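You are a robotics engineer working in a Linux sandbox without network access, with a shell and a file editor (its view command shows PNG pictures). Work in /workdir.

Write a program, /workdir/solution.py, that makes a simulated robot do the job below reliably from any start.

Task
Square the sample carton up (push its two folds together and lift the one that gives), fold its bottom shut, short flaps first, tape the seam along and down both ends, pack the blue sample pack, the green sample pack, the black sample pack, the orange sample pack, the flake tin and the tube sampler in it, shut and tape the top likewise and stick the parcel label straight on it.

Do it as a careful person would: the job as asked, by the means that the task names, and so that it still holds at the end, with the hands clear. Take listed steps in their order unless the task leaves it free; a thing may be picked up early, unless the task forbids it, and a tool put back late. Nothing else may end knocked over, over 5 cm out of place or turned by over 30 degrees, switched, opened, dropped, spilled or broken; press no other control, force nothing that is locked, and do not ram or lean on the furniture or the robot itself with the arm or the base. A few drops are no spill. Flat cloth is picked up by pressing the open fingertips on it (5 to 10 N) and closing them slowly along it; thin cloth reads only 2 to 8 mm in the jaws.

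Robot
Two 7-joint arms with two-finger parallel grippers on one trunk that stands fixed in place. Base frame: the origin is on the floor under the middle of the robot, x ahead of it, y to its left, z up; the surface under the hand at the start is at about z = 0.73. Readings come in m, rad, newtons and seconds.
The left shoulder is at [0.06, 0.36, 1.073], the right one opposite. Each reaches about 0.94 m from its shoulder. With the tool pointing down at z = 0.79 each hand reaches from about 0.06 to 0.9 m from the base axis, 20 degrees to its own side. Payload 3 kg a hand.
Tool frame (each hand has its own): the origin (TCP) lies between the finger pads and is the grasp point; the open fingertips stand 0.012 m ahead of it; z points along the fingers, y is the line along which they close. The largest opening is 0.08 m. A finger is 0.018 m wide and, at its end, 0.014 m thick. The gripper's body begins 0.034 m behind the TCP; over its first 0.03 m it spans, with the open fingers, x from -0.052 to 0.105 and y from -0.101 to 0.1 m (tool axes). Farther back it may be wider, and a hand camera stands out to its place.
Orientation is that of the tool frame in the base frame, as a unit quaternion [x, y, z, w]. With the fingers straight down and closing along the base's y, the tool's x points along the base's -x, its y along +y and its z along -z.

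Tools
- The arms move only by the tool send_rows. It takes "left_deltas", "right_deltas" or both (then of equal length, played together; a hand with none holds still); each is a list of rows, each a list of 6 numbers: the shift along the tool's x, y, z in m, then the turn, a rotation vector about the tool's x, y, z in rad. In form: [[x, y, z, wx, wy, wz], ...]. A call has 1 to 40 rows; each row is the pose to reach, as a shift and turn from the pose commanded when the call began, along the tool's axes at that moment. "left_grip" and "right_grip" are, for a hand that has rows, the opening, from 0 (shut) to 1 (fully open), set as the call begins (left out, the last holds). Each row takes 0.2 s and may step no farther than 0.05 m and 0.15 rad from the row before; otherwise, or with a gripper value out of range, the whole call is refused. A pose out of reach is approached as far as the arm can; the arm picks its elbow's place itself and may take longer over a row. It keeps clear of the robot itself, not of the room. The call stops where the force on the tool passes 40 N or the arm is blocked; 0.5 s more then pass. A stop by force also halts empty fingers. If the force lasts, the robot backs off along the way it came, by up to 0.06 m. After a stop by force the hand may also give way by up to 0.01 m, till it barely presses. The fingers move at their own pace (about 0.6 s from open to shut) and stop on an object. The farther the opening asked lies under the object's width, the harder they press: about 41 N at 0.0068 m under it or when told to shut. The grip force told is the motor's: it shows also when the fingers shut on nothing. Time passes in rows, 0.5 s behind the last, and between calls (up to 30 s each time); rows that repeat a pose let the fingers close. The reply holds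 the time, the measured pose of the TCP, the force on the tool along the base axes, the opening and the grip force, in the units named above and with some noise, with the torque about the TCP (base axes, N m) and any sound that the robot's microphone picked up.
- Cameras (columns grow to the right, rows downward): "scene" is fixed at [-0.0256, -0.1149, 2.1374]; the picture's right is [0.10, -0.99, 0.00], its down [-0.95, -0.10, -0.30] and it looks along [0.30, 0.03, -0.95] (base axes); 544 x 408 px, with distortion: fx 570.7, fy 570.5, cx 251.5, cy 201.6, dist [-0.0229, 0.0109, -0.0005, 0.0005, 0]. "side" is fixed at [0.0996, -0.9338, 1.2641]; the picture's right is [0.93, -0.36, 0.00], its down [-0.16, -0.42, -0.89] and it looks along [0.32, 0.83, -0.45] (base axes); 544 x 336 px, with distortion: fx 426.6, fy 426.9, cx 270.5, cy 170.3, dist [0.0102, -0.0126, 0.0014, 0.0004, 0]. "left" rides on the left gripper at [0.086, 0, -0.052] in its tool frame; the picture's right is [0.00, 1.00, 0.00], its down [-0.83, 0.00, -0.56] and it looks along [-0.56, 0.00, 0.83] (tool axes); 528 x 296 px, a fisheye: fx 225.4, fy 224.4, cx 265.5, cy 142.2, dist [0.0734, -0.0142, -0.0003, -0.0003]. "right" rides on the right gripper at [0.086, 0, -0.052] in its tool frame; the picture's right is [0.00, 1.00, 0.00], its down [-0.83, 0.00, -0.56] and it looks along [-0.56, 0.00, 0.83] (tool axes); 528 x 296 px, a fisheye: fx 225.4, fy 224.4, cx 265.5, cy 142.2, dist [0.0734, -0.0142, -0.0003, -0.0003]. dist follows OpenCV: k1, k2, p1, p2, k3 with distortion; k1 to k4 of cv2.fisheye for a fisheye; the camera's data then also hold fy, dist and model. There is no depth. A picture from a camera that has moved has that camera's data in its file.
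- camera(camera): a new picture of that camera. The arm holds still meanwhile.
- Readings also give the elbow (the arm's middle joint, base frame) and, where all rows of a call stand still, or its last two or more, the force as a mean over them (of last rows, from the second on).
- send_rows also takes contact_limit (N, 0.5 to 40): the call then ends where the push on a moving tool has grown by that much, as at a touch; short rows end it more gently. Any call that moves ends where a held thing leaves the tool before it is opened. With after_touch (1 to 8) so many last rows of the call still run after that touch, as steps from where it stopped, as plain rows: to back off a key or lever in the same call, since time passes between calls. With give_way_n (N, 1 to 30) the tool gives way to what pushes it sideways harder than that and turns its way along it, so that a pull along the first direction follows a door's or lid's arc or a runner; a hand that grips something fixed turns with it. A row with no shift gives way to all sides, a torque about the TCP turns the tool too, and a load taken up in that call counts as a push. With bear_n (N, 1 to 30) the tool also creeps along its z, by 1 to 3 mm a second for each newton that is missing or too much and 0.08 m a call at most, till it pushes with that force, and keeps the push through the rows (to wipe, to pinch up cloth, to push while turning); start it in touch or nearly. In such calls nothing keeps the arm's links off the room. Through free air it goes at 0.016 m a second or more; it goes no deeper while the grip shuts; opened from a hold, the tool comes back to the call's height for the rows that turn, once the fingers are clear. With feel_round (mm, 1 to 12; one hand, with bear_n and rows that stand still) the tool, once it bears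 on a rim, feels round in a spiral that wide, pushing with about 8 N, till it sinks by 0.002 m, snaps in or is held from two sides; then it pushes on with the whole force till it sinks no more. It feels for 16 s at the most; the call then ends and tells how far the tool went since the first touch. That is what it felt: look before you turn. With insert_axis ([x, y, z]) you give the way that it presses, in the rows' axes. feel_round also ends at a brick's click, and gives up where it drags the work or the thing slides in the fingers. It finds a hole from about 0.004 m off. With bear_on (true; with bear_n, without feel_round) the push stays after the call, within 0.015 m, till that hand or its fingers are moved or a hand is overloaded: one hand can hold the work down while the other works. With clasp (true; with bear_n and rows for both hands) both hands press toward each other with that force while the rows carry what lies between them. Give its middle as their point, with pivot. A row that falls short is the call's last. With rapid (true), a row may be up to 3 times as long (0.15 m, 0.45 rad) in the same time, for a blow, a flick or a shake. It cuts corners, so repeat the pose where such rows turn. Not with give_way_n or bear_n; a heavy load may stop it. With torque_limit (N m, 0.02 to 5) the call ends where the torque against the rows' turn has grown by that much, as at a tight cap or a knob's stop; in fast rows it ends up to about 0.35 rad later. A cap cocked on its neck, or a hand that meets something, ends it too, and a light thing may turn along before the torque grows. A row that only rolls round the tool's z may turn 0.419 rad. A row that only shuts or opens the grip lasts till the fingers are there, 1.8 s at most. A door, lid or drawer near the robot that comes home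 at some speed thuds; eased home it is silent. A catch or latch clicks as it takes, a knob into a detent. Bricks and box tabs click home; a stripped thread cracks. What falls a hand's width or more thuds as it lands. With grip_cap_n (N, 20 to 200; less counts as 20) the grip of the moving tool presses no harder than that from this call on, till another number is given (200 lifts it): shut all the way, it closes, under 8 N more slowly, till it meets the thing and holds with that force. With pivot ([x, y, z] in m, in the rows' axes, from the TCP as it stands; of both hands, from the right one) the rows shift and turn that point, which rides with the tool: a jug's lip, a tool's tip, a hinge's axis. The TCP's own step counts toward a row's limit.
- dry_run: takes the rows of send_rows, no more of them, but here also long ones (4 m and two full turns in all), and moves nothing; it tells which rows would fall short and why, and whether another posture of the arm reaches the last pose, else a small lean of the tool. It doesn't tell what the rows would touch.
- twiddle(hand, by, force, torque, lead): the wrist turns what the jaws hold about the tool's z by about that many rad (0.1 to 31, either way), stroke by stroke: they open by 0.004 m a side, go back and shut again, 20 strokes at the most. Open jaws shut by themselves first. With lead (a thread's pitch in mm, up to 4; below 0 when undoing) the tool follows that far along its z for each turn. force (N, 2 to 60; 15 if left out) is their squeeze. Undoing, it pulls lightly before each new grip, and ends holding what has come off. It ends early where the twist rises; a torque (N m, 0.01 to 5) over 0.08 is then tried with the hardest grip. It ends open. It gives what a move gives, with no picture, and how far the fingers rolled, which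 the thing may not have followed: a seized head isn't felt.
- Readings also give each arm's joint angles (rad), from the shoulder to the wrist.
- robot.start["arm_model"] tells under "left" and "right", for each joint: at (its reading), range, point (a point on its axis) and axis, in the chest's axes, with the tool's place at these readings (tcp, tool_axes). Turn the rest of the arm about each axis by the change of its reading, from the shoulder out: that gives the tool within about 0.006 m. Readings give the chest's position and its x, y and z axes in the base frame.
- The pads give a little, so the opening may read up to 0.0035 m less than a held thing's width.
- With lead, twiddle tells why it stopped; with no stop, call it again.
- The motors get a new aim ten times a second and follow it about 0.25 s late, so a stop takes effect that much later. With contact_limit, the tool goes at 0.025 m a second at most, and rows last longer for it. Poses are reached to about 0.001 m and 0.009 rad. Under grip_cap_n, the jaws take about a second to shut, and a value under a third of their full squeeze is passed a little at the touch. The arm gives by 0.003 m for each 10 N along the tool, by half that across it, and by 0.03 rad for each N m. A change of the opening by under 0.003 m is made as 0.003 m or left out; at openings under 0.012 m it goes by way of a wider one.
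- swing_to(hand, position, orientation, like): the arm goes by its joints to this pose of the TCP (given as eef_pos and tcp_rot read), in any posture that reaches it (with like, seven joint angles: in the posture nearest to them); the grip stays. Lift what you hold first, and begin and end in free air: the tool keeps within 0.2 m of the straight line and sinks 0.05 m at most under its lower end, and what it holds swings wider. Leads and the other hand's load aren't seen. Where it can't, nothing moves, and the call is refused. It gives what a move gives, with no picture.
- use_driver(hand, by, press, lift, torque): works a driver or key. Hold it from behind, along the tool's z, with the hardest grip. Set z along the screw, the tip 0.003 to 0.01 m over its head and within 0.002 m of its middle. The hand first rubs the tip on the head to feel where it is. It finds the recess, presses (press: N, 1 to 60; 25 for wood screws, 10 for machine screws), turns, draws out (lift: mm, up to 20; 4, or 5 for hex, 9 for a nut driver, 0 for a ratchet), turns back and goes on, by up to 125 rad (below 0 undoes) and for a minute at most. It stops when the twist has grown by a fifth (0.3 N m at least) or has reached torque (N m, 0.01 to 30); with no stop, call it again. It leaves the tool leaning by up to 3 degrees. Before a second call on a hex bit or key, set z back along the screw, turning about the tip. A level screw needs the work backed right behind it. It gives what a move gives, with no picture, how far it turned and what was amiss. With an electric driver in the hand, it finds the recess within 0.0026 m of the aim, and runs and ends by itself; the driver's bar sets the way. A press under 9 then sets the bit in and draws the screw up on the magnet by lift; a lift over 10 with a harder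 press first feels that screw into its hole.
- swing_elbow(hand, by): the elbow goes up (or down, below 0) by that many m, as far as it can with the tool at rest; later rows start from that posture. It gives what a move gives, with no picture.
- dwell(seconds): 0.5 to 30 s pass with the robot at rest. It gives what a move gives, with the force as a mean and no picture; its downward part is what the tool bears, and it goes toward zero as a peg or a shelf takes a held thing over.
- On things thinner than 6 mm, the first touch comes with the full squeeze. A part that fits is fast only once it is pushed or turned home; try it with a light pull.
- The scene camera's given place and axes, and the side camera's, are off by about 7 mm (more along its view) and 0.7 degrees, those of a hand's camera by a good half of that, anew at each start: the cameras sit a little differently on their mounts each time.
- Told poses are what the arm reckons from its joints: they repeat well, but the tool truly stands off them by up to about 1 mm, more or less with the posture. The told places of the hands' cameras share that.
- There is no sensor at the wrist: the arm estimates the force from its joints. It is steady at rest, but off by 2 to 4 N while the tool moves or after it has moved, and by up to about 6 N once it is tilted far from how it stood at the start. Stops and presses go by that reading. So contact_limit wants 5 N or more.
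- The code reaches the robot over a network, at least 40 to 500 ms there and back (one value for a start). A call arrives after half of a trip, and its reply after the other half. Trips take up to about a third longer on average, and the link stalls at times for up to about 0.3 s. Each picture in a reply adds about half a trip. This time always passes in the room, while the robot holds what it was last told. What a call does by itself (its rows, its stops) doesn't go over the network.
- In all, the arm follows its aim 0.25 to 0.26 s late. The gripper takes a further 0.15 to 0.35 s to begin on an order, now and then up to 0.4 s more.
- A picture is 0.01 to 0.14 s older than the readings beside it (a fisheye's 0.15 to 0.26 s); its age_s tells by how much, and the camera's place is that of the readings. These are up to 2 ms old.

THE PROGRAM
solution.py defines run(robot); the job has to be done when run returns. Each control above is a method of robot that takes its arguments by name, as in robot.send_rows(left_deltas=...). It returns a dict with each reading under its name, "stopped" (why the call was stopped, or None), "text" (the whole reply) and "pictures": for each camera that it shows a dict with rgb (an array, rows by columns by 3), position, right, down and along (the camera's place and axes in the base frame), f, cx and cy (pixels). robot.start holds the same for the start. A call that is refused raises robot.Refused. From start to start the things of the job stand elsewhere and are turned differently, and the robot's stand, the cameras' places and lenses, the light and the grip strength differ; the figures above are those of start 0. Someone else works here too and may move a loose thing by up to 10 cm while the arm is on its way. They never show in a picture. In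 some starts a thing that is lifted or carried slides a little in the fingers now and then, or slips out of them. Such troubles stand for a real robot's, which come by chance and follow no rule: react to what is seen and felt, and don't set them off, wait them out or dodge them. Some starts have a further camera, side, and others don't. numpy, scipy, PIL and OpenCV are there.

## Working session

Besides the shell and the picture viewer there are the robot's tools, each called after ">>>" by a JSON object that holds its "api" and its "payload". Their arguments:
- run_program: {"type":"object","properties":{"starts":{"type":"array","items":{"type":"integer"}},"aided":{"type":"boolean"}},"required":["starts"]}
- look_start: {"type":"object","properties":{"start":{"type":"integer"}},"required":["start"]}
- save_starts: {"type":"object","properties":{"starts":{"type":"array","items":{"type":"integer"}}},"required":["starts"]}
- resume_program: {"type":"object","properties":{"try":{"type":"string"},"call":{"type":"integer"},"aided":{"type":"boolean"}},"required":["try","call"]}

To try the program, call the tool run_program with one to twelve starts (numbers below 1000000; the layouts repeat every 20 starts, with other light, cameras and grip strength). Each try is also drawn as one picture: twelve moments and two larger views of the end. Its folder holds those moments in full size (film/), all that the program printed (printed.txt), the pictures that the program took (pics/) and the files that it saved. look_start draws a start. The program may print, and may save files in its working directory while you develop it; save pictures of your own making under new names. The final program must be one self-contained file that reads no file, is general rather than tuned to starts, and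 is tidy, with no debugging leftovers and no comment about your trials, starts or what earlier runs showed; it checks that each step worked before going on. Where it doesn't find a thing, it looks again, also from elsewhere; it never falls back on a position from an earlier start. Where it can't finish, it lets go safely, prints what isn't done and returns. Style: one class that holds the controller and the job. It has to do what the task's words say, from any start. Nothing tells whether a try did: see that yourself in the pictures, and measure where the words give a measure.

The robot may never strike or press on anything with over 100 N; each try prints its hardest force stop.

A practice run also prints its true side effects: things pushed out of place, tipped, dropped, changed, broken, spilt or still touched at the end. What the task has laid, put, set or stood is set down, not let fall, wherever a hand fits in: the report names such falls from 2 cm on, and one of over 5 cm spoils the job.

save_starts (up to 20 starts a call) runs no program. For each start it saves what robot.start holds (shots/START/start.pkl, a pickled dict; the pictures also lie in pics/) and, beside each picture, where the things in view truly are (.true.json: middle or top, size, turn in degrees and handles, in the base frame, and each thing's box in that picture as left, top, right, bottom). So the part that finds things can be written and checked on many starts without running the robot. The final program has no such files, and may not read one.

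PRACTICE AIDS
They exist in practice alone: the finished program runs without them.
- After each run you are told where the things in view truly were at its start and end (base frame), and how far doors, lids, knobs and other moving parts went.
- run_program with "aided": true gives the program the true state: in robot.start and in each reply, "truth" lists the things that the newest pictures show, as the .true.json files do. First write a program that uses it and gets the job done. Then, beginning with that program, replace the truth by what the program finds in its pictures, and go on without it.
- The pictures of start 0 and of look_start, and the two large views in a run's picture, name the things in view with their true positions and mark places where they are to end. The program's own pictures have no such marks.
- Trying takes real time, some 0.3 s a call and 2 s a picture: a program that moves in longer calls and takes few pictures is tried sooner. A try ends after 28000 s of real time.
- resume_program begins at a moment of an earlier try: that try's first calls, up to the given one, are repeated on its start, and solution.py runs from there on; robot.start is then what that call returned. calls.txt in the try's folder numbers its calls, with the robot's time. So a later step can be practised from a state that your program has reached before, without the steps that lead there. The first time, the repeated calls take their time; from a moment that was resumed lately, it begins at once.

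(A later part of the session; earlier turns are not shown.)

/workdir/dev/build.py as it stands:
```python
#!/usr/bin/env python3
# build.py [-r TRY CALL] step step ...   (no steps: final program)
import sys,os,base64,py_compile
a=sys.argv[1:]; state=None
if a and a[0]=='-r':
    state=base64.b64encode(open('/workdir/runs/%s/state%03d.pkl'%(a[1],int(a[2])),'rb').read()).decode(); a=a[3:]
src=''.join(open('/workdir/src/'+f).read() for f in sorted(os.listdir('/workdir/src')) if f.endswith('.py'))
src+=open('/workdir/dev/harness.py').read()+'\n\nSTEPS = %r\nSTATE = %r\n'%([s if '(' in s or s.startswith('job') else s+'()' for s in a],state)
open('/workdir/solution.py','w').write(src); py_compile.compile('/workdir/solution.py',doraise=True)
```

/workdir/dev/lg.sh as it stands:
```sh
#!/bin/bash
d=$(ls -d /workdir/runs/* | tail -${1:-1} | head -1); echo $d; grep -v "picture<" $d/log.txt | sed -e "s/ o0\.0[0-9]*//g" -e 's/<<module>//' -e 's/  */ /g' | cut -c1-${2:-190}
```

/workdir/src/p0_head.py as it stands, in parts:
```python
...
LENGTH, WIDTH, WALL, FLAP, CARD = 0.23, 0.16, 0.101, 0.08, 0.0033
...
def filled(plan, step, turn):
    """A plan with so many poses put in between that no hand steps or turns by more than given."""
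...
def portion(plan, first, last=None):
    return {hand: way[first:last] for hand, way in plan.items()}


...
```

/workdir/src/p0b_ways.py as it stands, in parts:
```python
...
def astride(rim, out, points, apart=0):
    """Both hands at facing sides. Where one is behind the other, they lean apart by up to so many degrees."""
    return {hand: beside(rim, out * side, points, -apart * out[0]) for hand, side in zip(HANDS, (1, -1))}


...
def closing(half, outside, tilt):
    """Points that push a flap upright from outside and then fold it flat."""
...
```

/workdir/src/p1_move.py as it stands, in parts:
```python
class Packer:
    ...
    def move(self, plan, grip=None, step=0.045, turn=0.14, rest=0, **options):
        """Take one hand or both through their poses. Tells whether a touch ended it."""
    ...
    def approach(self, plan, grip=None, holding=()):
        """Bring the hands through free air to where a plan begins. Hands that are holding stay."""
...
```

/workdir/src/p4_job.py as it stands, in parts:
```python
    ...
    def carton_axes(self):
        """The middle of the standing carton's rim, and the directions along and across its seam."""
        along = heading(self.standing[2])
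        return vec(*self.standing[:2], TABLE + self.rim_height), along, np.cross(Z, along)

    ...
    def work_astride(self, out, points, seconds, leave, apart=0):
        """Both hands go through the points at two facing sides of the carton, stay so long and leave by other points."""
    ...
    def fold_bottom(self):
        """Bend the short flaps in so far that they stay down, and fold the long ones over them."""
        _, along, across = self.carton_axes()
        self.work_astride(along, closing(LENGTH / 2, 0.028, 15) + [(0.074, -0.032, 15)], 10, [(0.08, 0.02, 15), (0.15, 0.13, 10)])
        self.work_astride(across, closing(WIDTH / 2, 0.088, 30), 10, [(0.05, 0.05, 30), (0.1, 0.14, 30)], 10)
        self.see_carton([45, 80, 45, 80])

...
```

>>> {"api": "resume_program", "payload": {"try": "048_start6", "call": 44, "aided": true}}

```text
start 6: the program ran to its end; ended at 145 s after 8 calls; force stops 1, the hardest at 46 N; side effects: wj carton back bottom is still touched; wj carton front bottom is still touched; picture: runs/051_start6/film.png
truly, at the start (base frame, m): sample carton middle [0.462, -0.043, 0.732], turned -86.0 degrees; sample pack middle [0.351, 0.16, 0.752], turned 0.0 degrees; sample carton inside top [0.417, -0.046, 0.813], turned -86.0 degrees; sample pack middle [0.439, 0.16, 0.752], turned 0.0 degrees; sample pack middle [0.527, 0.16, 0.752], turned 0.0 degrees; sample pack middle [0.615, 0.16, 0.752], turned 0.0 degrees; flake tin middle [0.402, 0.282, 0.753], turned -90.0 degrees; tube sampler middle [0.552, 0.282, 0.757], turned -90.0 degrees; parcel label middle [0.527, -0.57, 0.805], turned -89.0 degrees; sample board middle [0.482, 0.212, 0.735], turned -90.0 degrees; sample carton back top flap middle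 [0.564, -0.196, 0.741], turned to 0.1 degrees (shut 90.0, open 0.0); sample carton back wall middle [0.473, -0.202, 0.741], turned to 178.0 degrees (shut 90.0, open 0.0); red tape gun middle [0.509, -0.404, 0.759], turned -8.0 degrees; sample carton right wall middle [0.475, -0.237, 0.735], turned to 2.0 degrees (shut 90.0, open 0.0); muslin middle [0.663, 0.44, 0.752], its own corners [[0.67, 0.476, 0.731], [0.763, 0.472, 0.75], [0.599, 0.44, 0.772], [0.529, 0.456, 0.735]], 20% lying open; sample carton back bottom flap middle [0.382, -0.209, 0.741], turned to 0.1 degrees (shut 90.0, open 0.0)
truly, at the end (base frame, m): sample carton middle [0.35, -0.07, 0.861], turned -93.0 degrees; sample pack middle [0.349, 0.167, 0.752], turned 0.0 degrees; sample carton inside top [0.431, -0.074, 0.906], turned -93.0 degrees; sample pack middle [0.437, 0.167, 0.752], turned 0.0 degrees; sample pack middle [0.525, 0.167, 0.752], turned 0.0 degrees; sample pack middle [0.613, 0.166, 0.752], turned 0.0 degrees; flake tin middle [0.402, 0.288, 0.753], turned -90.0 degrees; tube sampler middle [0.552, 0.287, 0.757], turned -90.0 degrees; parcel label middle [0.527, -0.57, 0.805], turned -89.0 degrees; sample carton front bottom flap middle [0.361, -0.071, 0.951], turned to 16.6 degrees (shut 90.0, open 0.0); sample carton back bottom flap middle [0.501, -0.078, 0.951], turned to 16.7 degrees (shut 90.0, open 0.0); sample carton right bottom flap middle [0.428, -0.151, 0.915], turned to 80.7 degrees (shut 90.0, open 0.0); sample carton back wall middle [0.513, -0.078, 0.861], turned to 90.1 degrees (shut 90.0, open 0.0); sample carton left bottom flap middle [0.435, 0.002, 0.915], turned to 80.7 degrees (shut 90.0, open 0.0); sample carton right wall middle [0.426, -0.191, 0.861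], turned to 89.9 degrees (shut 90.0, open 0.0); sample carton left wall middle [0.437, 0.042, 0.861], turned to 89.9 degrees (shut 90.0, open 0.0)
truly, parts that move: sample carton back top flap turns from 90 (shut) to 0 (open) degrees: 0.1 at the start, 0.1 to 0.6 on the way, 0.6 at the end; sample carton back wall turns from 90 (shut) to 0 (open) degrees: 178 at the start, 90.1 to 178 on the way, 90.1 at the end; sample carton right wall turns from 90 (shut) to 0 (open) degrees: 2 at the start, 2 to 89.9 on the way, 89.9 at the end; sample carton back bottom flap turns from 90 (shut) to 0 (open) degrees: 0.1 at the start, -55.7 to 16.7 on the way, 16.7 at the end; sample carton left bottom flap turns from 90 (shut) to 0 (open) degrees: 0.1 at the start, 0.1 to 133.5 on the way, 80.7 at the end; sample carton right bottom flap turns from 90 (shut) to 0 (open) degrees: 0 at the start, 0 to 133.3 on the way, 80.7 at the end; sample carton front bottom flap turns from 90 (shut) to 0 (open) degrees: -56.3 at the start, -56.3 to 16.6 on the way, 16.6 at the end; sample carton left wall turns from 90 (shut) to 0 (open) degrees: 84.3 at the start, 84.3 to 89.9 on the way, 89.9 at the end
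FAILED in fold_bottom() RuntimeError('stopped in row 19 (left hand): the force on the tool passed its limit at 46 N (the readings are from after the stop); the commanded pose is now the measured one') [('fold_bottom', 1027), ('work_astride', 1010), ('move', 508)]
```

```bash
cd /workdir; dev/lg.sh 1 200 | tail -22; cat dev/h1.py; grep -h "^#\|^def run" -m1 dev/e18.py; sed -n 1,40p dev/e18.py; sed -n 1,40p dev/e19.py
```

```text
/workdir/runs/051_start6
==== fold_bottom()
choose (1,) 0.985 0.985
#45 115s glide<approach<work_astride l p[0.4305 0.0653 1.0433] F[-0.5 -0.2 -0.2] r p[ 0.4283 -0.223 1.0434] F[-0.3 -0.7 2.9] 
#46 117s work_astride<fold_bottom l p[0.4314 0.0656 0.9535] F[0.3 0.7 1. ] r p[ 0.4304 -0.223 0.9533] F[ 0. -0.4 1.4] 
#47 122s work_astride<fold_bottom l p[ 0.4307 -0.0021 0.8921] F[-1. -3.6 1.5] r p[ 0.4316 -0.1555 0.8921] F[-1.6 1.5 4.6] 
 T lB=133 lw=89 rB=133 rw=89 c=[0.349,-0.078,0.861],-89.0,90 in=[0.431,-0.077,0.906]
#48 133s work_astride<fold_bottom 
 T lB=134
#49 135s work_astride<fold_bottom l p[0.4308 0.0737 1.0539] F[-0.2 -1.1 -1.3] r p[ 0.4293 -0.2316 1.0531] F[-1.2 -3.2 1.3] 
 T lB=80 rB=80 c=[0.349,-0.079,0.861],-89.0,90 in=[0.431,-0.078,0.906]
choose (1,) 0.274 0.274
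#50 139s glide<approach<work_astride l p[ 0.2616 -0.0761 1.0434] F[ 0.1 -0.8 0.1] r p[ 0.6002 -0.0833 1.0435] F[-1.4 -0.3 1.7] 
#51 140s work_astride<fold_bottom l p[ 0.2609 -0.0761 0.953 ] F[ 0.8 -0.3 0.8] r p[ 0.5989 -0.0825 0.9537] F[-0.8 -2.1 2.2] 
 T bT=1
#52 145s work_astride<fold_bottom l p[ 0.3515 -0.0821 0.9771] F[-6.7 -0.1 2.1] r p[ 0.5085 -0.0862 0.9846] F[ 5.9 -2.5 3.6] stopped in row 19 (left hand): the force on the tool passed its limit at 46 
 T bB=17 fB=17 lB=81 lw=90 rB=81 rw=90 c=[0.35,-0.071,0.861],-93.0,90 in=[0.432,-0.074,0.906]
FAILED RuntimeError('stopped in row 19 (left hand): the force on the tool passed its limit at 46 N (the readings are from after the stop); the commanded pose is now the measured one')
def lean(d,deg,cam):
    t=np.radians(deg); return frame(-Z*np.cos(t)-unit(d)*np.sin(t),x=cam)
def tcp(tip,R): return tip-R[:,2]*0.012,R
def carton(b):
    for cam in('side','scene','left','right'):
        b.pic(cam,'tmp'); c=b.T('sample carton'); i=b.T('inside')
        if c and i: break
    o=V(*i['top'][:2],c['centre'][2]); a=np.radians(c['yaw']); e=V(np.cos(a),np.sin(a),0)
    if e[1]+e[0]<0: e=-e
    return o+Z*0.0505,e,np.cross(Z,e)
def side(o,d,pts,ln):
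    R=lean(d,ln,d); return [tcp(o+d*s+Z*z,R) for s,z in pts]
def arc(w,ths,r=0.05): return [(w-r*np.sin(t)+0.013*np.cos(t),0.004+r*np.cos(t)+0.006*np.sin(t)) for t in np.radians(ths)]
ROL=V(0.234,-0.033,0); PG=V(0.044,0,-0.002)
def gunpose(rol,f,pitch):
    G=rot(np.cross(Z,f),pitch)@np.column_stack([f,Z,np.cross(f,Z)]); return rol+G@(PG-ROL),G@frame(-Z,x=-X)
def tapes(b): return [t for t in b.last.get('truth') or [] if 'tape' in t['name']]
def run(robot):
def run(robot):
    b=B(robot)
    o,e,n=carton(b); print(o,e,b.ang()); E=np.c_[e,n,Z]
    def st(tag): print(tag,b.ang(),'FL',(b.force('left')@E).round(1),'FR',(b.force('right')@E).round(1),b.last['stopped'] or '')
    RL=lean(-e,15,-e)
    b.go('left',*tcp(o-e*0.085+Z*0.1,RL),grip=0.7); b.go('left',*tcp(o-e*0.085+Z*0.012,RL),step=0.008,hold=1)
    b.go('left',hold=12,bear_n=15,bear_on=True); st('bear'); print((b.pose('left')[0]-o)@E)
    b.pic('scene'); g=b.truth['red tape gun']; a=np.radians(g['yaw']); ex=V(np.cos(a),np.sin(a),0); ey=np.cross(Z,ex); H=V(*g['handles'][0])
    G0=np.column_stack([ex,ey,Z]); R=frame(-Z,x=-ex); p=H+G0@PG
    b.go('right',p+Z*0.07,R,grip=0.6); b.go('right',p,R,step=0.015,hold=3)
    b.grip('right',0,n=7)
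    b.way('right',[(p+Z*0.07,R),(p+V(0.1,0.03,0.3),R)],step=0.02,hold=2); b.rep('up',['right']); b.pic('right','h0')
    rol=o+e*0.15
    b.go('right',*gunpose(rol+Z*0.08-n*0.05,e,92),step=0.03,turn=0.1,hold=2); b.rep('up45',['right']); print(b.last['right_joint angles'])
    rol=o+e*0.14-Z*0.05
    b.way('right',[gunpose(rol+Z*0.08,e,92),gunpose(rol,e,92)],step=0.02,hold=3); f0=b.force('right'); b.pic('side','s0'); b.pic('right','h1'); st('near')
    for k in range(12):
        rol=rol-e*0.002; b.go('right',*gunpose(rol,e,92),hold=3); f=(b.force('right')-f0)@E; print((rol-o)@E,f.round(1))
        if f[0]>5: break
    b.pic('side','s1'); b.pic('right','h2'); print(tapes(b))
    for k in range(4):
        rol=rol+Z*0.0125; b.go('right',*gunpose(rol,e,92),step=0.003,hold=3); f=(b.force('right')-f0)@E; print((rol-o)@E,f.round(1))
    b.pic('side','s2'); b.pic('right','h3'); b.pic('left','l3'); print(tapes(b),b.ang())
def run(robot):
    b=B(robot)
    o=V(0.479,-0.069,0.9115); e=V(np.cos(np.radians(50)),np.sin(np.radians(50)),0); n=np.cross(Z,e); E=np.c_[e,n,Z]
    def st(tag): print(tag,b.ang(),'FL',(b.force('left')@E).round(1),'FR',(b.force('right')@E).round(1),b.last['stopped'] or '')
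    p,R=b.pose('right'); G=R@frame(-Z,x=-X).T; rol=p-G@(PG-ROL); print((rol-o)@E,np.degrees(np.arcsin(-G[2,0])))
    for s,z,pt in ((0.123,0.008,85),(0.117,0.013,80),(0.105,0.014,70),(0.085,0.013,62),(0.065,0.012,60)):
        b.go('right',*gunpose(o+e*s+Z*z,e,pt),step=0.003,turn=0.03,hold=3); st((s,z))
    b.pic('scene','c0'); print(tapes(b))
    RL=lean(n,45,n*-1); 
    b.go('left',b.pose('left')[0]+Z*0.05+n*0.03)
    p,R=b.campose(o+n*0.2+e*0.17+Z*0.1,o+e*0.1,-Z)
    b.go('left',o+n*0.2+Z*0.15); b.go('left',*b.campose(o+n*0.16+e*0.2+Z*0.08,o+e*0.11,e*-1-n)); b.pic('left','l0'); st('look')
    b.pic('scene','c1'); print(tapes(b))
```

```bash
cd /workdir; for r in 019 020; do head -c 2500 runs/${r}_start6/printed.txt; echo; done
```

```text
[ 0.471  -0.0565  0.9115] [ 0.682   0.7314 -0.    ] babof=-54 baw=92 fbof=-55 lbof=81 lw=88 rbof=81 rw=88
0 babof=-26 batf=0 baw=94 fbof=-13 lbof=80 rbof=81 rw=86 FL [-0.5  3.2 -2.7] FR [-2.6 -3.   3.2] 
5 babof=-20 batf=0 baw=94 fbof=-19 ftf=1 lbof=80 rbof=81 FL [-0.8  8.7 -2.3] FR [-1.1 -7.5  2.8] 
10 babof=-20 batf=0 baw=94 fbof=-17 ftf=1 lbof=80 rbof=81 FL [-1.8 22.3 -1. ] FR [ -0.8 -21.6   2.6] 
15 babof=-20 batf=0 baw=94 fbof=-16 ftf=1 lbof=80 rbof=81 FL [-1.5 35.1 -2.4] FR [  0.8 -35.1   1.8] 
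   ! stopped in row 2 (right hand): the force on the tool passed its limit at 42 N (the readings are from after the stop); the commanded pose is now the measured one
20 babof=-21 batf=0 baw=94 fbof=-16 ftf=1 lbof=80 rbof=81 FL [-1.2  3.8 -0.8] FR [-1.  -5.3  0.5] stopped in row 2 (right hand): the force on the tool passed its limit at 42 N (the readings are from after the stop); the commanded pose is now the measured one

[ 0.471  -0.0565  0.9115] [ 0.682   0.7314 -0.    ] babof=-54 baw=92 fbof=-55 lbof=81 lw=88 rbof=81 rw=88
0 babof=-9 baw=91 fbof=9 lbof=81 lw=89 rbof=81 rw=89 FL [-1.   1.7 -0.7] FR [-1.1 -1.2  2.3] 
5 babof=-4 baw=91 fbof=9 lbof=81 lw=89 rbof=81 rw=89 FL [-0.4  3.3 -0.9] FR [ 0.2 -2.1  2.5] 
10 babof=6 baw=91 fbof=9 lbof=81 lw=89 rbof=81 rw=89 FL [-2.1  1.7  0.9] FR [-0.4 -1.6  2.1] 
15 babof=12 baw=91 fbof=13 lbof=81 lw=89 rbof=81 rw=89 FL [-0.4  0.9 -1.3] FR [ 0.8 -1.   0.7] 
20 babof=16 baw=90 fbof=17 lbof=81 lw=90 rbof=81 rw=90 FL [-0.7  1.9  0.6] FR [-1.4 -2.2  1.8] 
25 babof=18 baw=90 fbof=18 lbof=81 lw=90 rbof=81 rw=90 FL [-0.2  9.2  2.2] FR [-2.8 -9.   3.8] 
30 babof=21 baw=90 fbof=21 lbof=82 lw=90 rbof=82 rw=90 FL [-0.3 14.5  5.6] FR [ -1.6 -14.7   5.8] 
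40 babof=37 baw=90 fbof=32 lbof=86 lw=90 rbof=86 rw=90 FL [0.5 0.9 0.8] FR [-0.7 -0.3  3.1] 
90 babof=79 baw=90 fbof=85 lbof=89 lw=90 rbof=89 rw=90 FL [-1.4  4.6  7.2] FR [-0.8 -4.9  7.4] 
94 babof=84 baw=90 fbof=90 lbof=90 lw=90 rbof=90 rw=90 FL [-2.7  2.9  7.2] FR [-1.7 -6.7  7.3] 
rest babof=42 baw=90 fbof=47 lbof=87 lw=90 rbof=87 rw=90 FL [-0.6  0.4 -1.2] FR [-3.3  0.5  2.2] 
[ 0.4685 -0.059   0.9115] [ 0.682   0.7314 -0.    ]
```

View /workdir/runs/051_start6/film.png

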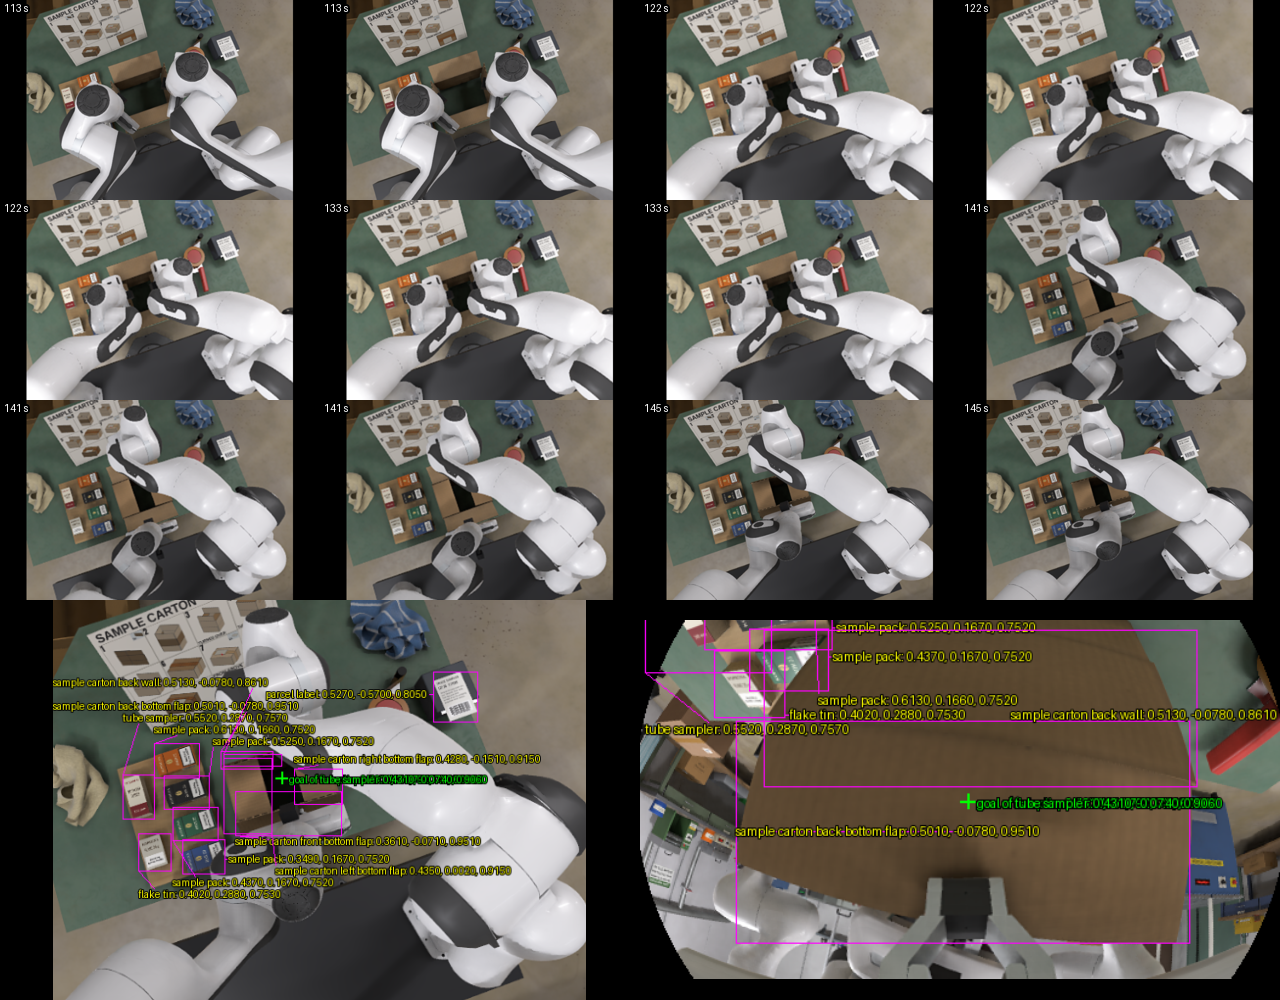

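```bash
cd /workdir; cat >> dev/harness.py <<'EOF'


def t_slow(job, step=0.0015):
    rim, along, across = job.carton_axes()
    job.work_astride(along, closing(LENGTH / 2, 0.028, 15) + [(0.074, -0.033, 15)], 10, [(0.08, 0.02, 15), (0.15, 0.13, 10)])
    plan = astride(rim, across, closing(WIDTH / 2, 0.088, 30), 10)
    job.approach(plan, 0)
    job.move(portion(plan, 1, 2), step=0.02)
    job.move(portion(plan, 2, 6), step=0.008)
    rows = filled(portion(plan, 5, 8), 0.004, 1)
    for i in range(len(rows['left'])):
        job.move(portion(rows, i, i + 1), step=step)
EOF
python3 dev/build.py -r 048_start6 44 "job and t_slow(job)"
```

```text
(no output)
```

>>> {"api": "resume_program", "payload": {"try": "048_start6", "call": 44, "aided": true}}

```text
start 6: the program ran to its end; ended at 155 s after 17 calls; force stops 0; side effects: wj carton back bottom is still touched; wj carton front bottom is still touched; picture: runs/052_start6/film.png
truly, at the start (base frame, m): sample carton middle [0.462, -0.043, 0.732], turned -86.0 degrees; sample pack middle [0.351, 0.16, 0.752], turned 0.0 degrees; sample carton inside top [0.417, -0.046, 0.813], turned -86.0 degrees; sample pack middle [0.439, 0.16, 0.752], turned 0.0 degrees; sample pack middle [0.527, 0.16, 0.752], turned 0.0 degrees; sample pack middle [0.615, 0.16, 0.752], turned 0.0 degrees; flake tin middle [0.402, 0.282, 0.753], turned -90.0 degrees; tube sampler middle [0.552, 0.282, 0.757], turned -90.0 degrees; parcel label middle [0.527, -0.57, 0.805], turned -89.0 degrees; sample board middle [0.482, 0.212, 0.735], turned -90.0 degrees; sample carton back top flap middle [0.564, -0.196, 0.741], turned to 0.1 degrees (shut 90.0, open 0.0); sample carton back wall middle [0.473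, -0.202, 0.741], turned to 178.0 degrees (shut 90.0, open 0.0); red tape gun middle [0.509, -0.404, 0.759], turned -8.0 degrees; sample carton right wall middle [0.475, -0.237, 0.735], turned to 2.0 degrees (shut 90.0, open 0.0); muslin middle [0.663, 0.44, 0.752], its own corners [[0.67, 0.476, 0.731], [0.763, 0.472, 0.75], [0.599, 0.44, 0.772], [0.529, 0.456, 0.735]], 20% lying open; sample carton back bottom flap middle [0.382, -0.209, 0.741], turned to 0.1 degrees (shut 90.0, open 0.0)
truly, at the end (base frame, m): sample carton middle [0.348, -0.071, 0.861], turned -93.0 degrees; sample pack middle [0.349, 0.167, 0.752], turned 0.0 degrees; sample carton inside top [0.43, -0.075, 0.906], turned -93.0 degrees; sample pack middle [0.437, 0.167, 0.752], turned 0.0 degrees; sample pack middle [0.525, 0.167, 0.752], turned 0.0 degrees; sample pack middle [0.613, 0.166, 0.752], turned 0.0 degrees; flake tin middle [0.402, 0.288, 0.753], turned -90.0 degrees; tube sampler middle [0.552, 0.287, 0.757], turned -90.0 degrees; parcel label middle [0.527, -0.57, 0.805], turned -89.0 degrees; sample carton front bottom flap middle [0.373, -0.073, 0.944], turned to 37.9 degrees (shut 90.0, open 0.0); sample carton back bottom flap middle [0.487, -0.078, 0.944], turned to 38.0 degrees (shut 90.0, open 0.0); sample carton right bottom flap middle [0.426, -0.152, 0.911], turned to 86.0 degrees (shut 90.0, open 0.0); sample carton back wall middle [0.512, -0.08, 0.861], turned to 90.1 degrees (shut 90.0, open 0.0); sample carton left bottom flap middle [0.434, 0.001, 0.911], turned to 86.0 degrees (shut 90.0, open 0.0); sample carton right wall middle [0.424, -0.192, 0.861], turned to 89.9 degrees (shut 90.0, open 0.0); sample carton left wall middle [0.436, 0.041, 0.861], turned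 to 89.9 degrees (shut 90.0, open 0.0)
truly, parts that move: sample carton back top flap turns from 90 (shut) to 0 (open) degrees: 0.1 at the start, 0.1 to 0.3 on the way, 0.3 at the end; sample carton back wall turns from 90 (shut) to 0 (open) degrees: 178 at the start, 90.1 to 178 on the way, 90.1 at the end; sample carton right wall turns from 90 (shut) to 0 (open) degrees: 2 at the start, 2 to 89.9 on the way, 89.9 at the end; sample carton back bottom flap turns from 90 (shut) to 0 (open) degrees: 0.1 at the start, -55.7 to 38 on the way, 38 at the end; sample carton left bottom flap turns from 90 (shut) to 0 (open) degrees: 0.1 at the start, 0.1 to 133.2 on the way, 86 at the end; sample carton right bottom flap turns from 90 (shut) to 0 (open) degrees: 0 at the start, 0 to 132.5 on the way, 86 at the end; sample carton front bottom flap turns from 90 (shut) to 0 (open) degrees: -56.3 at the start, -56.3 to 37.9 on the way, 37.9 at the end; sample carton left wall turns from 90 (shut) to 0 (open) degrees: 84.3 at the start, 84.3 to 89.9 on the way, 89.9 at the end
job and t_slow(job) done: call 61 t=155 cpu 0.8
```

```bash
cd /workdir; dev/lg.sh 1 130 | tail -24
```

```text
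#49 136s work_astride<t_slow l p[0.4309 0.0736 1.0529] F[ 0.4 0.1 -0.3] r p[ 0.4294 -0.2315 1.054 ] F[ 0.2 -2.1 2.9] 
 T lB=80 lw=88 rB=80 rw=88 c=[0.35,-0.078,0.861],-89.0,90
#50 139s glide<approach<t_slow l p[ 0.261 -0.0765 1.0431] F[-1.1 -1. -0.3] r p[ 0.6 -0.0831 1.0433] F[ 0.1 -3.2 1.3] 
#51 141s t_slow l p[ 0.261 -0.0747 0.9535] F[ 0.5 -1. -1.1] r p[ 0.5988 -0.0825 0.9542] F[-1.8 -0.5 0.3] 
#52 144s t_slow l p[ 0.3501 -0.0755 0.9873] F[-3. -0.7 0.4] r p[ 0.51 -0.0804 0.9873] F[ 1.1 -1.7 1.9] 
 T bB=11 fB=15 lw=90 rw=90 c=[0.346,-0.073,0.862],-92.0,90 in=[0.428,-0.076,0.906]
#53 146s t_slow l p[ 0.3519 -0.0762 0.9854] F[-5.4 -1.4 0.8] r p[ 0.508 -0.0809 0.9865] F[ 2.7 -1.7 2.4] 
 T bB=15 c=[0.348,-0.072,0.861],-93.0,90 in=[0.43,-0.076,0.906]
#54 147s t_slow l p[ 0.3529 -0.077 0.9848] F[-10.5 0. 1.9] r p[ 0.5074 -0.0817 0.9866] F[ 8.3 -2.3 5.1] 
 T bB=16 fB=16 c=[0.349,-0.072,0.861],-93.0,90 in=[0.431,-0.076,0.906]
#55 148s t_slow l p[ 0.3538 -0.0769 0.984 ] F[-15.7 0.1 5.3] r p[ 0.5063 -0.0817 0.9864] F[15. -2.2 6.1] 
 T bB=17 fB=17 lB=81 rB=81 in=[0.43,-0.076,0.906]
#56 149s t_slow l p[ 0.3549 -0.0782 0.9837] F[-18. 0. 5.7] r p[ 0.5047 -0.0825 0.9865] F[17.7 -1.2 9. ] 
 T bB=18 fB=18
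#57 150s t_slow l p[ 0.3566 -0.0782 0.9814] F[-21.1 -0.3 8.2] r p[ 0.5036 -0.0827 0.984 ] F[19.2 -1.3 9.2] 
 T bB=20 fB=20 lB=82 rB=82 in=[0.431,-0.076,0.906]
#58 151s t_slow l p[ 0.3587 -0.0782 0.9789] F[-20.3 -0.6 7.1] r p[ 0.5021 -0.0827 0.9821] F[18.3 -1. 9.5] 
 T bB=22 fB=22 lB=83 rB=83
#59 153s t_slow l p[ 0.3617 -0.0775 0.9775] F[-16.9 1.6 9. ] r p[ 0.4985 -0.0826 0.9798] F[14.2 -1.8 12.8] 
 T bB=25 fB=25 lB=84 rB=84
#60 154s t_slow l p[ 0.3699 -0.0763 0.9712] F[-1. -3.6 2.8] r p[ 0.4901 -0.0801 0.9716] F[-0.1 -1.8 4.6] 
 T bB=35 fB=36 lB=86 rB=86 c=[0.348,-0.071,0.861],-93.0,90 in=[0.43,-0.075,0.906]
#61 155s t_slow l p[ 0.3715 -0.0765 0.9693] F[-0.3 -1.4 3.4] r p[ 0.4878 -0.0799 0.9693] F[ 0.7 -2. 5.3] 
 T bB=38 fB=38
```

```bash
cd /workdir; python3 - <<'EOF'
p='src/p4_job.py'; s=open(p).read()
s=s.replace('''        self.work_astride(along, closing(LENGTH / 2, 0.028, 15) + [(0.074, -0.032, 15)], 10, [(0.08, 0.02, 15), (0.15, 0.13, 10)])
        self.work_astride(across, closing(WIDTH / 2, 0.088, 30), 10, [(0.05, 0.05, 30), (0.1, 0.14, 30)], 10)
''','''        self.work_astride(along, closing(LENGTH / 2, 0.028, 15) + [(0.074, -0.034, 15)], 10, [(0.08, 0.02, 15), (0.15, 0.13, 10)])
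        points = closing(WIDTH / 2, 0.088, 30)
        # Where the long flaps meet the edges of the short ones, these slip down only if they are given time.
        points[5:8] = *np.linspace(points[5], points[6], 45), *np.linspace(points[6], points[7], 30)
        self.work_astride(across, points, 10, [(0.05, 0.05, 30), (0.1, 0.14, 30)], 10)
''')
open(p,'w').write(s)
EOF
python3 dev/build.py -r 048_start6 44 fold_bottom
```

```text
(no output)
```

>>> {"api": "resume_program", "payload": {"try": "048_start6", "call": 44, "aided": true}}

```text
start 6: the program ran to its end; ended at 180 s after 15 calls; force stops 0; side effects: none; picture: runs/053_start6/film.png
truly, at the start (base frame, m): sample carton middle [0.462, -0.043, 0.732], turned -86.0 degrees; sample pack middle [0.351, 0.16, 0.752], turned 0.0 degrees; sample carton inside top [0.417, -0.046, 0.813], turned -86.0 degrees; sample pack middle [0.439, 0.16, 0.752], turned 0.0 degrees; sample pack middle [0.527, 0.16, 0.752], turned 0.0 degrees; sample pack middle [0.615, 0.16, 0.752], turned 0.0 degrees; flake tin middle [0.402, 0.282, 0.753], turned -90.0 degrees; tube sampler middle [0.552, 0.282, 0.757], turned -90.0 degrees; parcel label middle [0.527, -0.57, 0.805], turned -89.0 degrees; sample board middle [0.482, 0.212, 0.735], turned -90.0 degrees; sample carton back top flap middle [0.564, -0.196, 0.741], turned to 0.1 degrees (shut 90.0, open 0.0); sample carton back wall middle [0.473, -0.202, 0.741], turned to 178.0 degrees (shut 90.0, open 0.0); red tape gun middle [0.509, -0.404, 0.759], turned -8.0 degrees; sample carton right wall middle [0.475, -0.237, 0.735], turned to 2.0 degrees (shut 90.0, open 0.0); muslin middle [0.663, 0.44, 0.752], its own corners [[0.67, 0.476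, 0.731], [0.763, 0.472, 0.75], [0.599, 0.44, 0.772], [0.529, 0.456, 0.735]], 20% lying open; sample carton back bottom flap middle [0.382, -0.209, 0.741], turned to 0.1 degrees (shut 90.0, open 0.0)
truly, at the end (base frame, m): sample carton middle [0.349, -0.077, 0.861], turned -93.0 degrees; sample pack middle [0.349, 0.167, 0.752], turned 0.0 degrees; sample carton inside top [0.43, -0.082, 0.906], turned -93.0 degrees; sample pack middle [0.437, 0.167, 0.752], turned 0.0 degrees; sample pack middle [0.525, 0.167, 0.752], turned 0.0 degrees; sample pack middle [0.613, 0.166, 0.752], turned 0.0 degrees; flake tin middle [0.402, 0.288, 0.753], turned -90.0 degrees; tube sampler middle [0.552, 0.287, 0.757], turned -90.0 degrees; parcel label middle [0.527, -0.57, 0.805], turned -89.0 degrees; sample carton front bottom flap middle [0.378, -0.079, 0.94], turned to 45.8 degrees (shut 90.0, open 0.0); sample carton right bottom flap middle [0.427, -0.158, 0.91], turned to 87.1 degrees (shut 90.0, open 0.0); sample carton left bottom flap middle [0.434, -0.006, 0.91], turned to 87.2 degrees (shut 90.0, open 0.0); sample carton back bottom flap middle [0.484, -0.086, 0.941], turned to 43.9 degrees (shut 90.0, open 0.0); sample carton right wall middle [0.424, -0.199, 0.861], turned to 89.5 degrees (shut 90.0, open 0.0); sample carton left wall middle [0.436, 0.034, 0.861], turned to 89.5 degrees (shut 90.0, open 0.0); sample carton back wall middle [0.512, -0.087, 0.861], turned to 90.5 degrees (shut 90.0, open 0.0)
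truly, parts that move: sample carton back top flap turns from 90 (shut) to 0 (open) degrees: 0.1 at the start, 0.1 to 0.9 on the way, 0.9 at the end; sample carton back wall turns from 90 (shut) to 0 (open) degrees: 178 at the start, 90.1 to 178 on the way, 90.5 at the end; sample carton right wall turns from 90 (shut) to 0 (open) degrees: 2 at the start, 2 to 89.9 on the way, 89.5 at the end; sample carton back bottom flap turns from 90 (shut) to 0 (open) degrees: 0.1 at the start, -55.7 to 86.6 on the way, 43.9 at the end; sample carton left bottom flap turns from 90 (shut) to 0 (open) degrees: 0.1 at the start, 0.1 to 134.3 on the way, 87.2 at the end; sample carton right bottom flap turns from 90 (shut) to 0 (open) degrees: 0 at the start, 0 to 133 on the way, 87.1 at the end; sample carton front bottom flap turns from 90 (shut) to 0 (open) degrees: -56.3 at the start, -56.3 to 88.7 on the way, 45.8 at the end; sample carton left wall turns from 90 (shut) to 0 (open) degrees: 84.3 at the start, 84.3 to 89.9 on the way, 89.5 at the end
fold_bottom() done: call 59 t=180 cpu 3.7
```

```bash
cd /workdir; dev/lg.sh 1 150 | tail -16; for r in 026 027 028 029 030; do echo == $r; head -c 1800 runs/${r}_start6/printed.txt | cut -c1-150; echo; done
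```

```text
#50 142s glide<approach<work_astride l p[ 0.2606 -0.077 1.0426] F[ 1.3 0. -0.6] r p[ 0.6004 -0.083 1.0427] F[-0.7 -2.4 0.7] 
#51 143s work_astride<fold_bottom l p[ 0.2608 -0.0758 0.9533] F[-0.7 -0.2 -0.7] r p[ 0.5986 -0.0822 0.9538] F[-0.9 -2.4 2.1] 
 T bT=1 fT=0
#52 152s work_astride<fold_bottom l p[ 0.3552 -0.0766 0.9843] F[-7.6 -0.1 1.8] r p[ 0.5048 -0.0825 0.986 ] F[ 7.5 -0.7 5.2] 
 T bB=18 fB=18 lw=90 rB=81 rw=90 c=[0.349,-0.078,0.861],-93.0,90 in=[0.43,-0.082,0.906]
#53 160s work_astride<fold_bottom l p[ 0.3698 -0.077 0.9722] F[-0.6 -1.3 3.6] r p[ 0.49 -0.0808 0.973 ] F[-0.7 -3. 4.2] 
 T bB=35 fB=34 lB=86 rB=86
#54 164s work_astride<fold_bottom l p[ 0.388 -0.0777 0.9311] F[-5.3 1.1 5.9] r p[ 0.4713 -0.0803 0.9324] F[2.6 0.1 8.3] 
 T bB=86 fB=87 lB=90 rB=90 c=[0.348,-0.078,0.861],-93.0,90
#55 174s work_astride<fold_bottom 
 T bB=87 fB=89 c=[0.349,-0.078,0.861],-93.0,90 in=[0.43,-0.083,0.906]
#56 176s work_astride<fold_bottom l p[ 0.3245 -0.0759 1.0617] F[ 0.7 -0.6 -1.8] r p[ 0.5363 -0.0817 1.0625] F[-0.7 -3.7 1.5] 
 T bB=44 fB=46 lB=87 rB=87 c=[0.349,-0.077,0.861],-93.0,90 in=[0.43,-0.082,0.906]
choose (120, 240) 1.0 1.0
#57 180s glide<approach<look l p[0.3677 0.0317 1.1161] F[-0.8 -0.1 -1.9] r p[ 0.3664 -0.1896 1.1164] F[ 0.7 -0.5 1.2] 
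refit [ 0.4295 -0.0809 86.9874 89.1035 45.3069 80. 46.7019 89.0834] 0.71
== 026
start FL [-1.6 -1.8 -1.3] FR [-2.2 -0.9  4.2] 
bear FL [-1.8  2.4 15. ] FR [-3.5 -1.1  3.4] 
(-0.118, 0.011) FL [-0.2  0.5 14.7] FR [-5.9  0.4  5.1] 
(-0.127, 0.006) FL [-0.3  0.9 14.7] FR [-3.1 -0.2 -3.8] 
(-0.128, -0.004) FL [-0.3  0.7 14.8] FR [-2.5 -1.1 -3.2] 
(-0.127, -0.025) FL [-0.2  0.7 14.8] FR [-3.7  1.5 -4.1] 
(-0.127, -0.055) FL [-0.4  0.7 14.9] FR [-2.1 -1.  -3. ] 
  carton (array([-0.0002,  0.0779, -0.0505]), -132.0) babof=90 baw=90 fbof=90 lbof=90 lw=90 rbof=90
(-0.128, -0.055, 40) FL [-0.3  0.3 15.4] FR [-3.8  1.4 -3.5] 
   ! heard: snap
(-0.129, -0.055, 50) FL [-0.2  0.8 15.3] FR [-1.7  0.4 -3.2] 
(-0.13, -0.055, 58) FL [ 1.3  1.  15.1] FR [-13.3   0.6   3.4] 
(-0.132, -0.055, 66) FL [ 2.7  1.8 14.9] FR [-16.9  -0.   14.3] 
   ! stopped in row 9 (right hand): the force on the tool passed its limit at 42 N (the readings are from after the stop); the commanded pose is now t
(-0.135, -0.06, 75) FL [ 0.5 -0.6  2.3] FR [-8.1 -0.4  3.3] stopped in row 9 (right hand): the force on the tool passed its limit at 42 N (the reading
(-0.15, -0.06, 75) FL [ 1.2 -0.6  3.2] FR [-15.3   0.5  15.4] 
up FL [ 0.2 -0.5  3.1] FR [-2.  -0.9 -3.9] 
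  carton (array([ 0.0026,  0.0763, -0.0505]), -131.0) babof=90 baw=90 fbof=90 lbof=90 lw=90 rbof=90

== 027
above [-0.09    0.0009  0.0158] FR [-1.6 -0.2 -2. ] 
   ! heard: rip
bear [-0.0886  0.0011  0.0155] FR [-2.8 -0.1  0.2] 
   ! heard: rip
c [-0.1164 -0.0007  0.0152] FR [-4.1  1.1 -0.3] 
c [-0.1247 -0.0013  0.0096] FR [-2.7  1.3 -2.6] 
c [-0.1261 -0.0006  0.0082] FR [-9.   1.7 11.8] 
c [-0.1284  0.0001  0.0016] FR [-20.8   0.9  22.8] 
   ! stopped in row 4 (right hand): the force on the tool passed its limit at 44 N (the readings are from after the stop); the commanded pose is now t
w [-0.131   0.0003 -0.0108] FR [-1.8  0.4 -3.8] stopped in row 4 (right hand): the force on the tool passed its limit at 44 N (the readings are from a
w [-0.1257  0.0008 -0.0529] FR [-2.1  1.5 -3.4] 
40 [-0.1241  0.0006 -0.0518] FR [-3.5 -0.4 -3.4] 
44 [-0.1252  0.0005 -0.053 ] FR [-3.3 -1.  -4.3] 
48 [-0.1247  0.0005 -0.0526] FR [-3.8 -0.8 -1.5] 
   ! heard: snap
52 [-0.1242  0.0002 -0.0521] FR [-1.6  1.2 -2.8] 
pushed [ 0.0712 -0.001  -0.0656] FR [-2.8  1.3 -4.2] 
off [ 0.0866 -0.0008 -0.0656] FR [-2.5  0.6 -1.9] 
[ 0.451  -0.12    0.9115] [ 0.6561  0.7547 -0.    ]

== 028
('free', 92) [ 0.1406  0.0012 -0.0803] FR [-3.6  0.5 -4.6] 
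on [ 0.129   0.0018 -0.0807] FR [ 3.6  0.1 -4. ] 
   ! heard: rip
rolled [ 0.1286  0.0019 -0.0459] FR [ 1.1  1.1 -2.5] 
   ! heard: snap
('free', 102) [ 0.1401  0.0016 -0.0704] FR [-3.3 -0.2 -2.2] 
on [ 0.1286  0.002  -0.0719] FR [ 2.6  1.6 -2.8] 
   ! heard: rip
rolled [ 0.128   0.0016 -0.0368] FR [ 3.7 -0.1 -4.8] 
   ! heard: snap
('free', 115) [ 0.1407  0.0011 -0.0601] FR [-2.9  0.6 -3. ] 
on [ 0.1279  0.0013 -0.0625] FR [ 4.5 -0.  -1.2] 
   ! heard: rip
rolled [ 0.1278 -0.0004 -0.0282] FR [ 2.8 -1.2 -2.7] 
off [ 0.1496 -0.0009 -0.0252] FR [-2.6 -0.1 -1.5] 
off [ 0.149  -0.0011  0.0597] FR [-2.6  0.9 -4.7] 
   ! heard: snap
over [-0.1461  0.0001  0.049 ] FR [-1.8 -0.1 -4.1] 
free [-0.1447  0.0006 -0.0045] FR [-3.2  1.4 -3.8] 
bear [-0.1391  0.0006 -0.0047] FR [-2.5  0.9 -2.5] 
down [-0.1358  0.0004 -0.0555] FR [-3.1 -0.6 -3.6] 
44 [-0.1352 -0.0002 -0.0544] FR [-2.5  2.3 -3.2] 
48 [-0.1361 -0.0009 -0.0545] FR [-3.3  1.1 -2.1] 
52 [-0.1363 -0.0005 -0.055 ] FR [-2.8 -0.  -4.3] 
56 [-0.1354 -0.     -0.0546] FR [-3.3  0.  -3.7] 

== 029
free [-0.1382  0.001  -0.0085] FR [-3.9  0.6 -4.1] 
s [-0.1322 -0.0004 -0.0086] FR [-3.6 -0.2 -4.1] 
s [-0.1304  0.0004 -0.0087] FR [-3.1 -0.  -4.1] 
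s [-0.1288  0.0006 -0.0087] FR [-4.3  1.5 -4.9] 
   ! heard: rip
s [-0.1284  0.0006 -0.0094] FR [-6.7  1.9 -4.8] 
s [-0.1279  0.0006 -0.0108] FR [-9.9  1.6 -4.2] 
   ! heard: rip
w [-0.1281 -0.     -0.0321] FR [-8.5  0.7 -3.1] 
   ! heard: rip
w [-0.1276  0.0004 -0.0626] FR [-7.8 -0.4 -3.4] 
40 [-0.1275  0.     -0.0622] FR [-5.9 -0.5 -3.2] 
44 [-0.1274  0.0011 -0.0616] FR [-7.4 -0.5 -3.8] 
   ! heard: snap
48 [-0.1279  0.0001 -0.062 ] FR [-7.2  1.3 -2.6] 

== 030
above t=659.7 | r p[ 0.4572 -0.4158  0.7692] err[-0.3718 -1.6764  0.2   ] 0.3d F[-0.5  0.  -2.6] o0.0219
down t=661.7 | r p[ 0.4573 -0.4158  0.7572] err[-0.2718 -1.6764  1.2   ] 0.2d F[0.8 0.2 0.1] o0.0219
[-0.621, 0.082, 0.197, 2.609, 1.927, 0.215, -0.738]
{'name': 'parcel label', 'centre': [0.527, -0.57, 0.805], 'size': [0.076, 0.114, 0.0], 'yaw': -89.0, 'tilt': 0, 'foot_top_z': [0.804, 0.806]} {'name':
```

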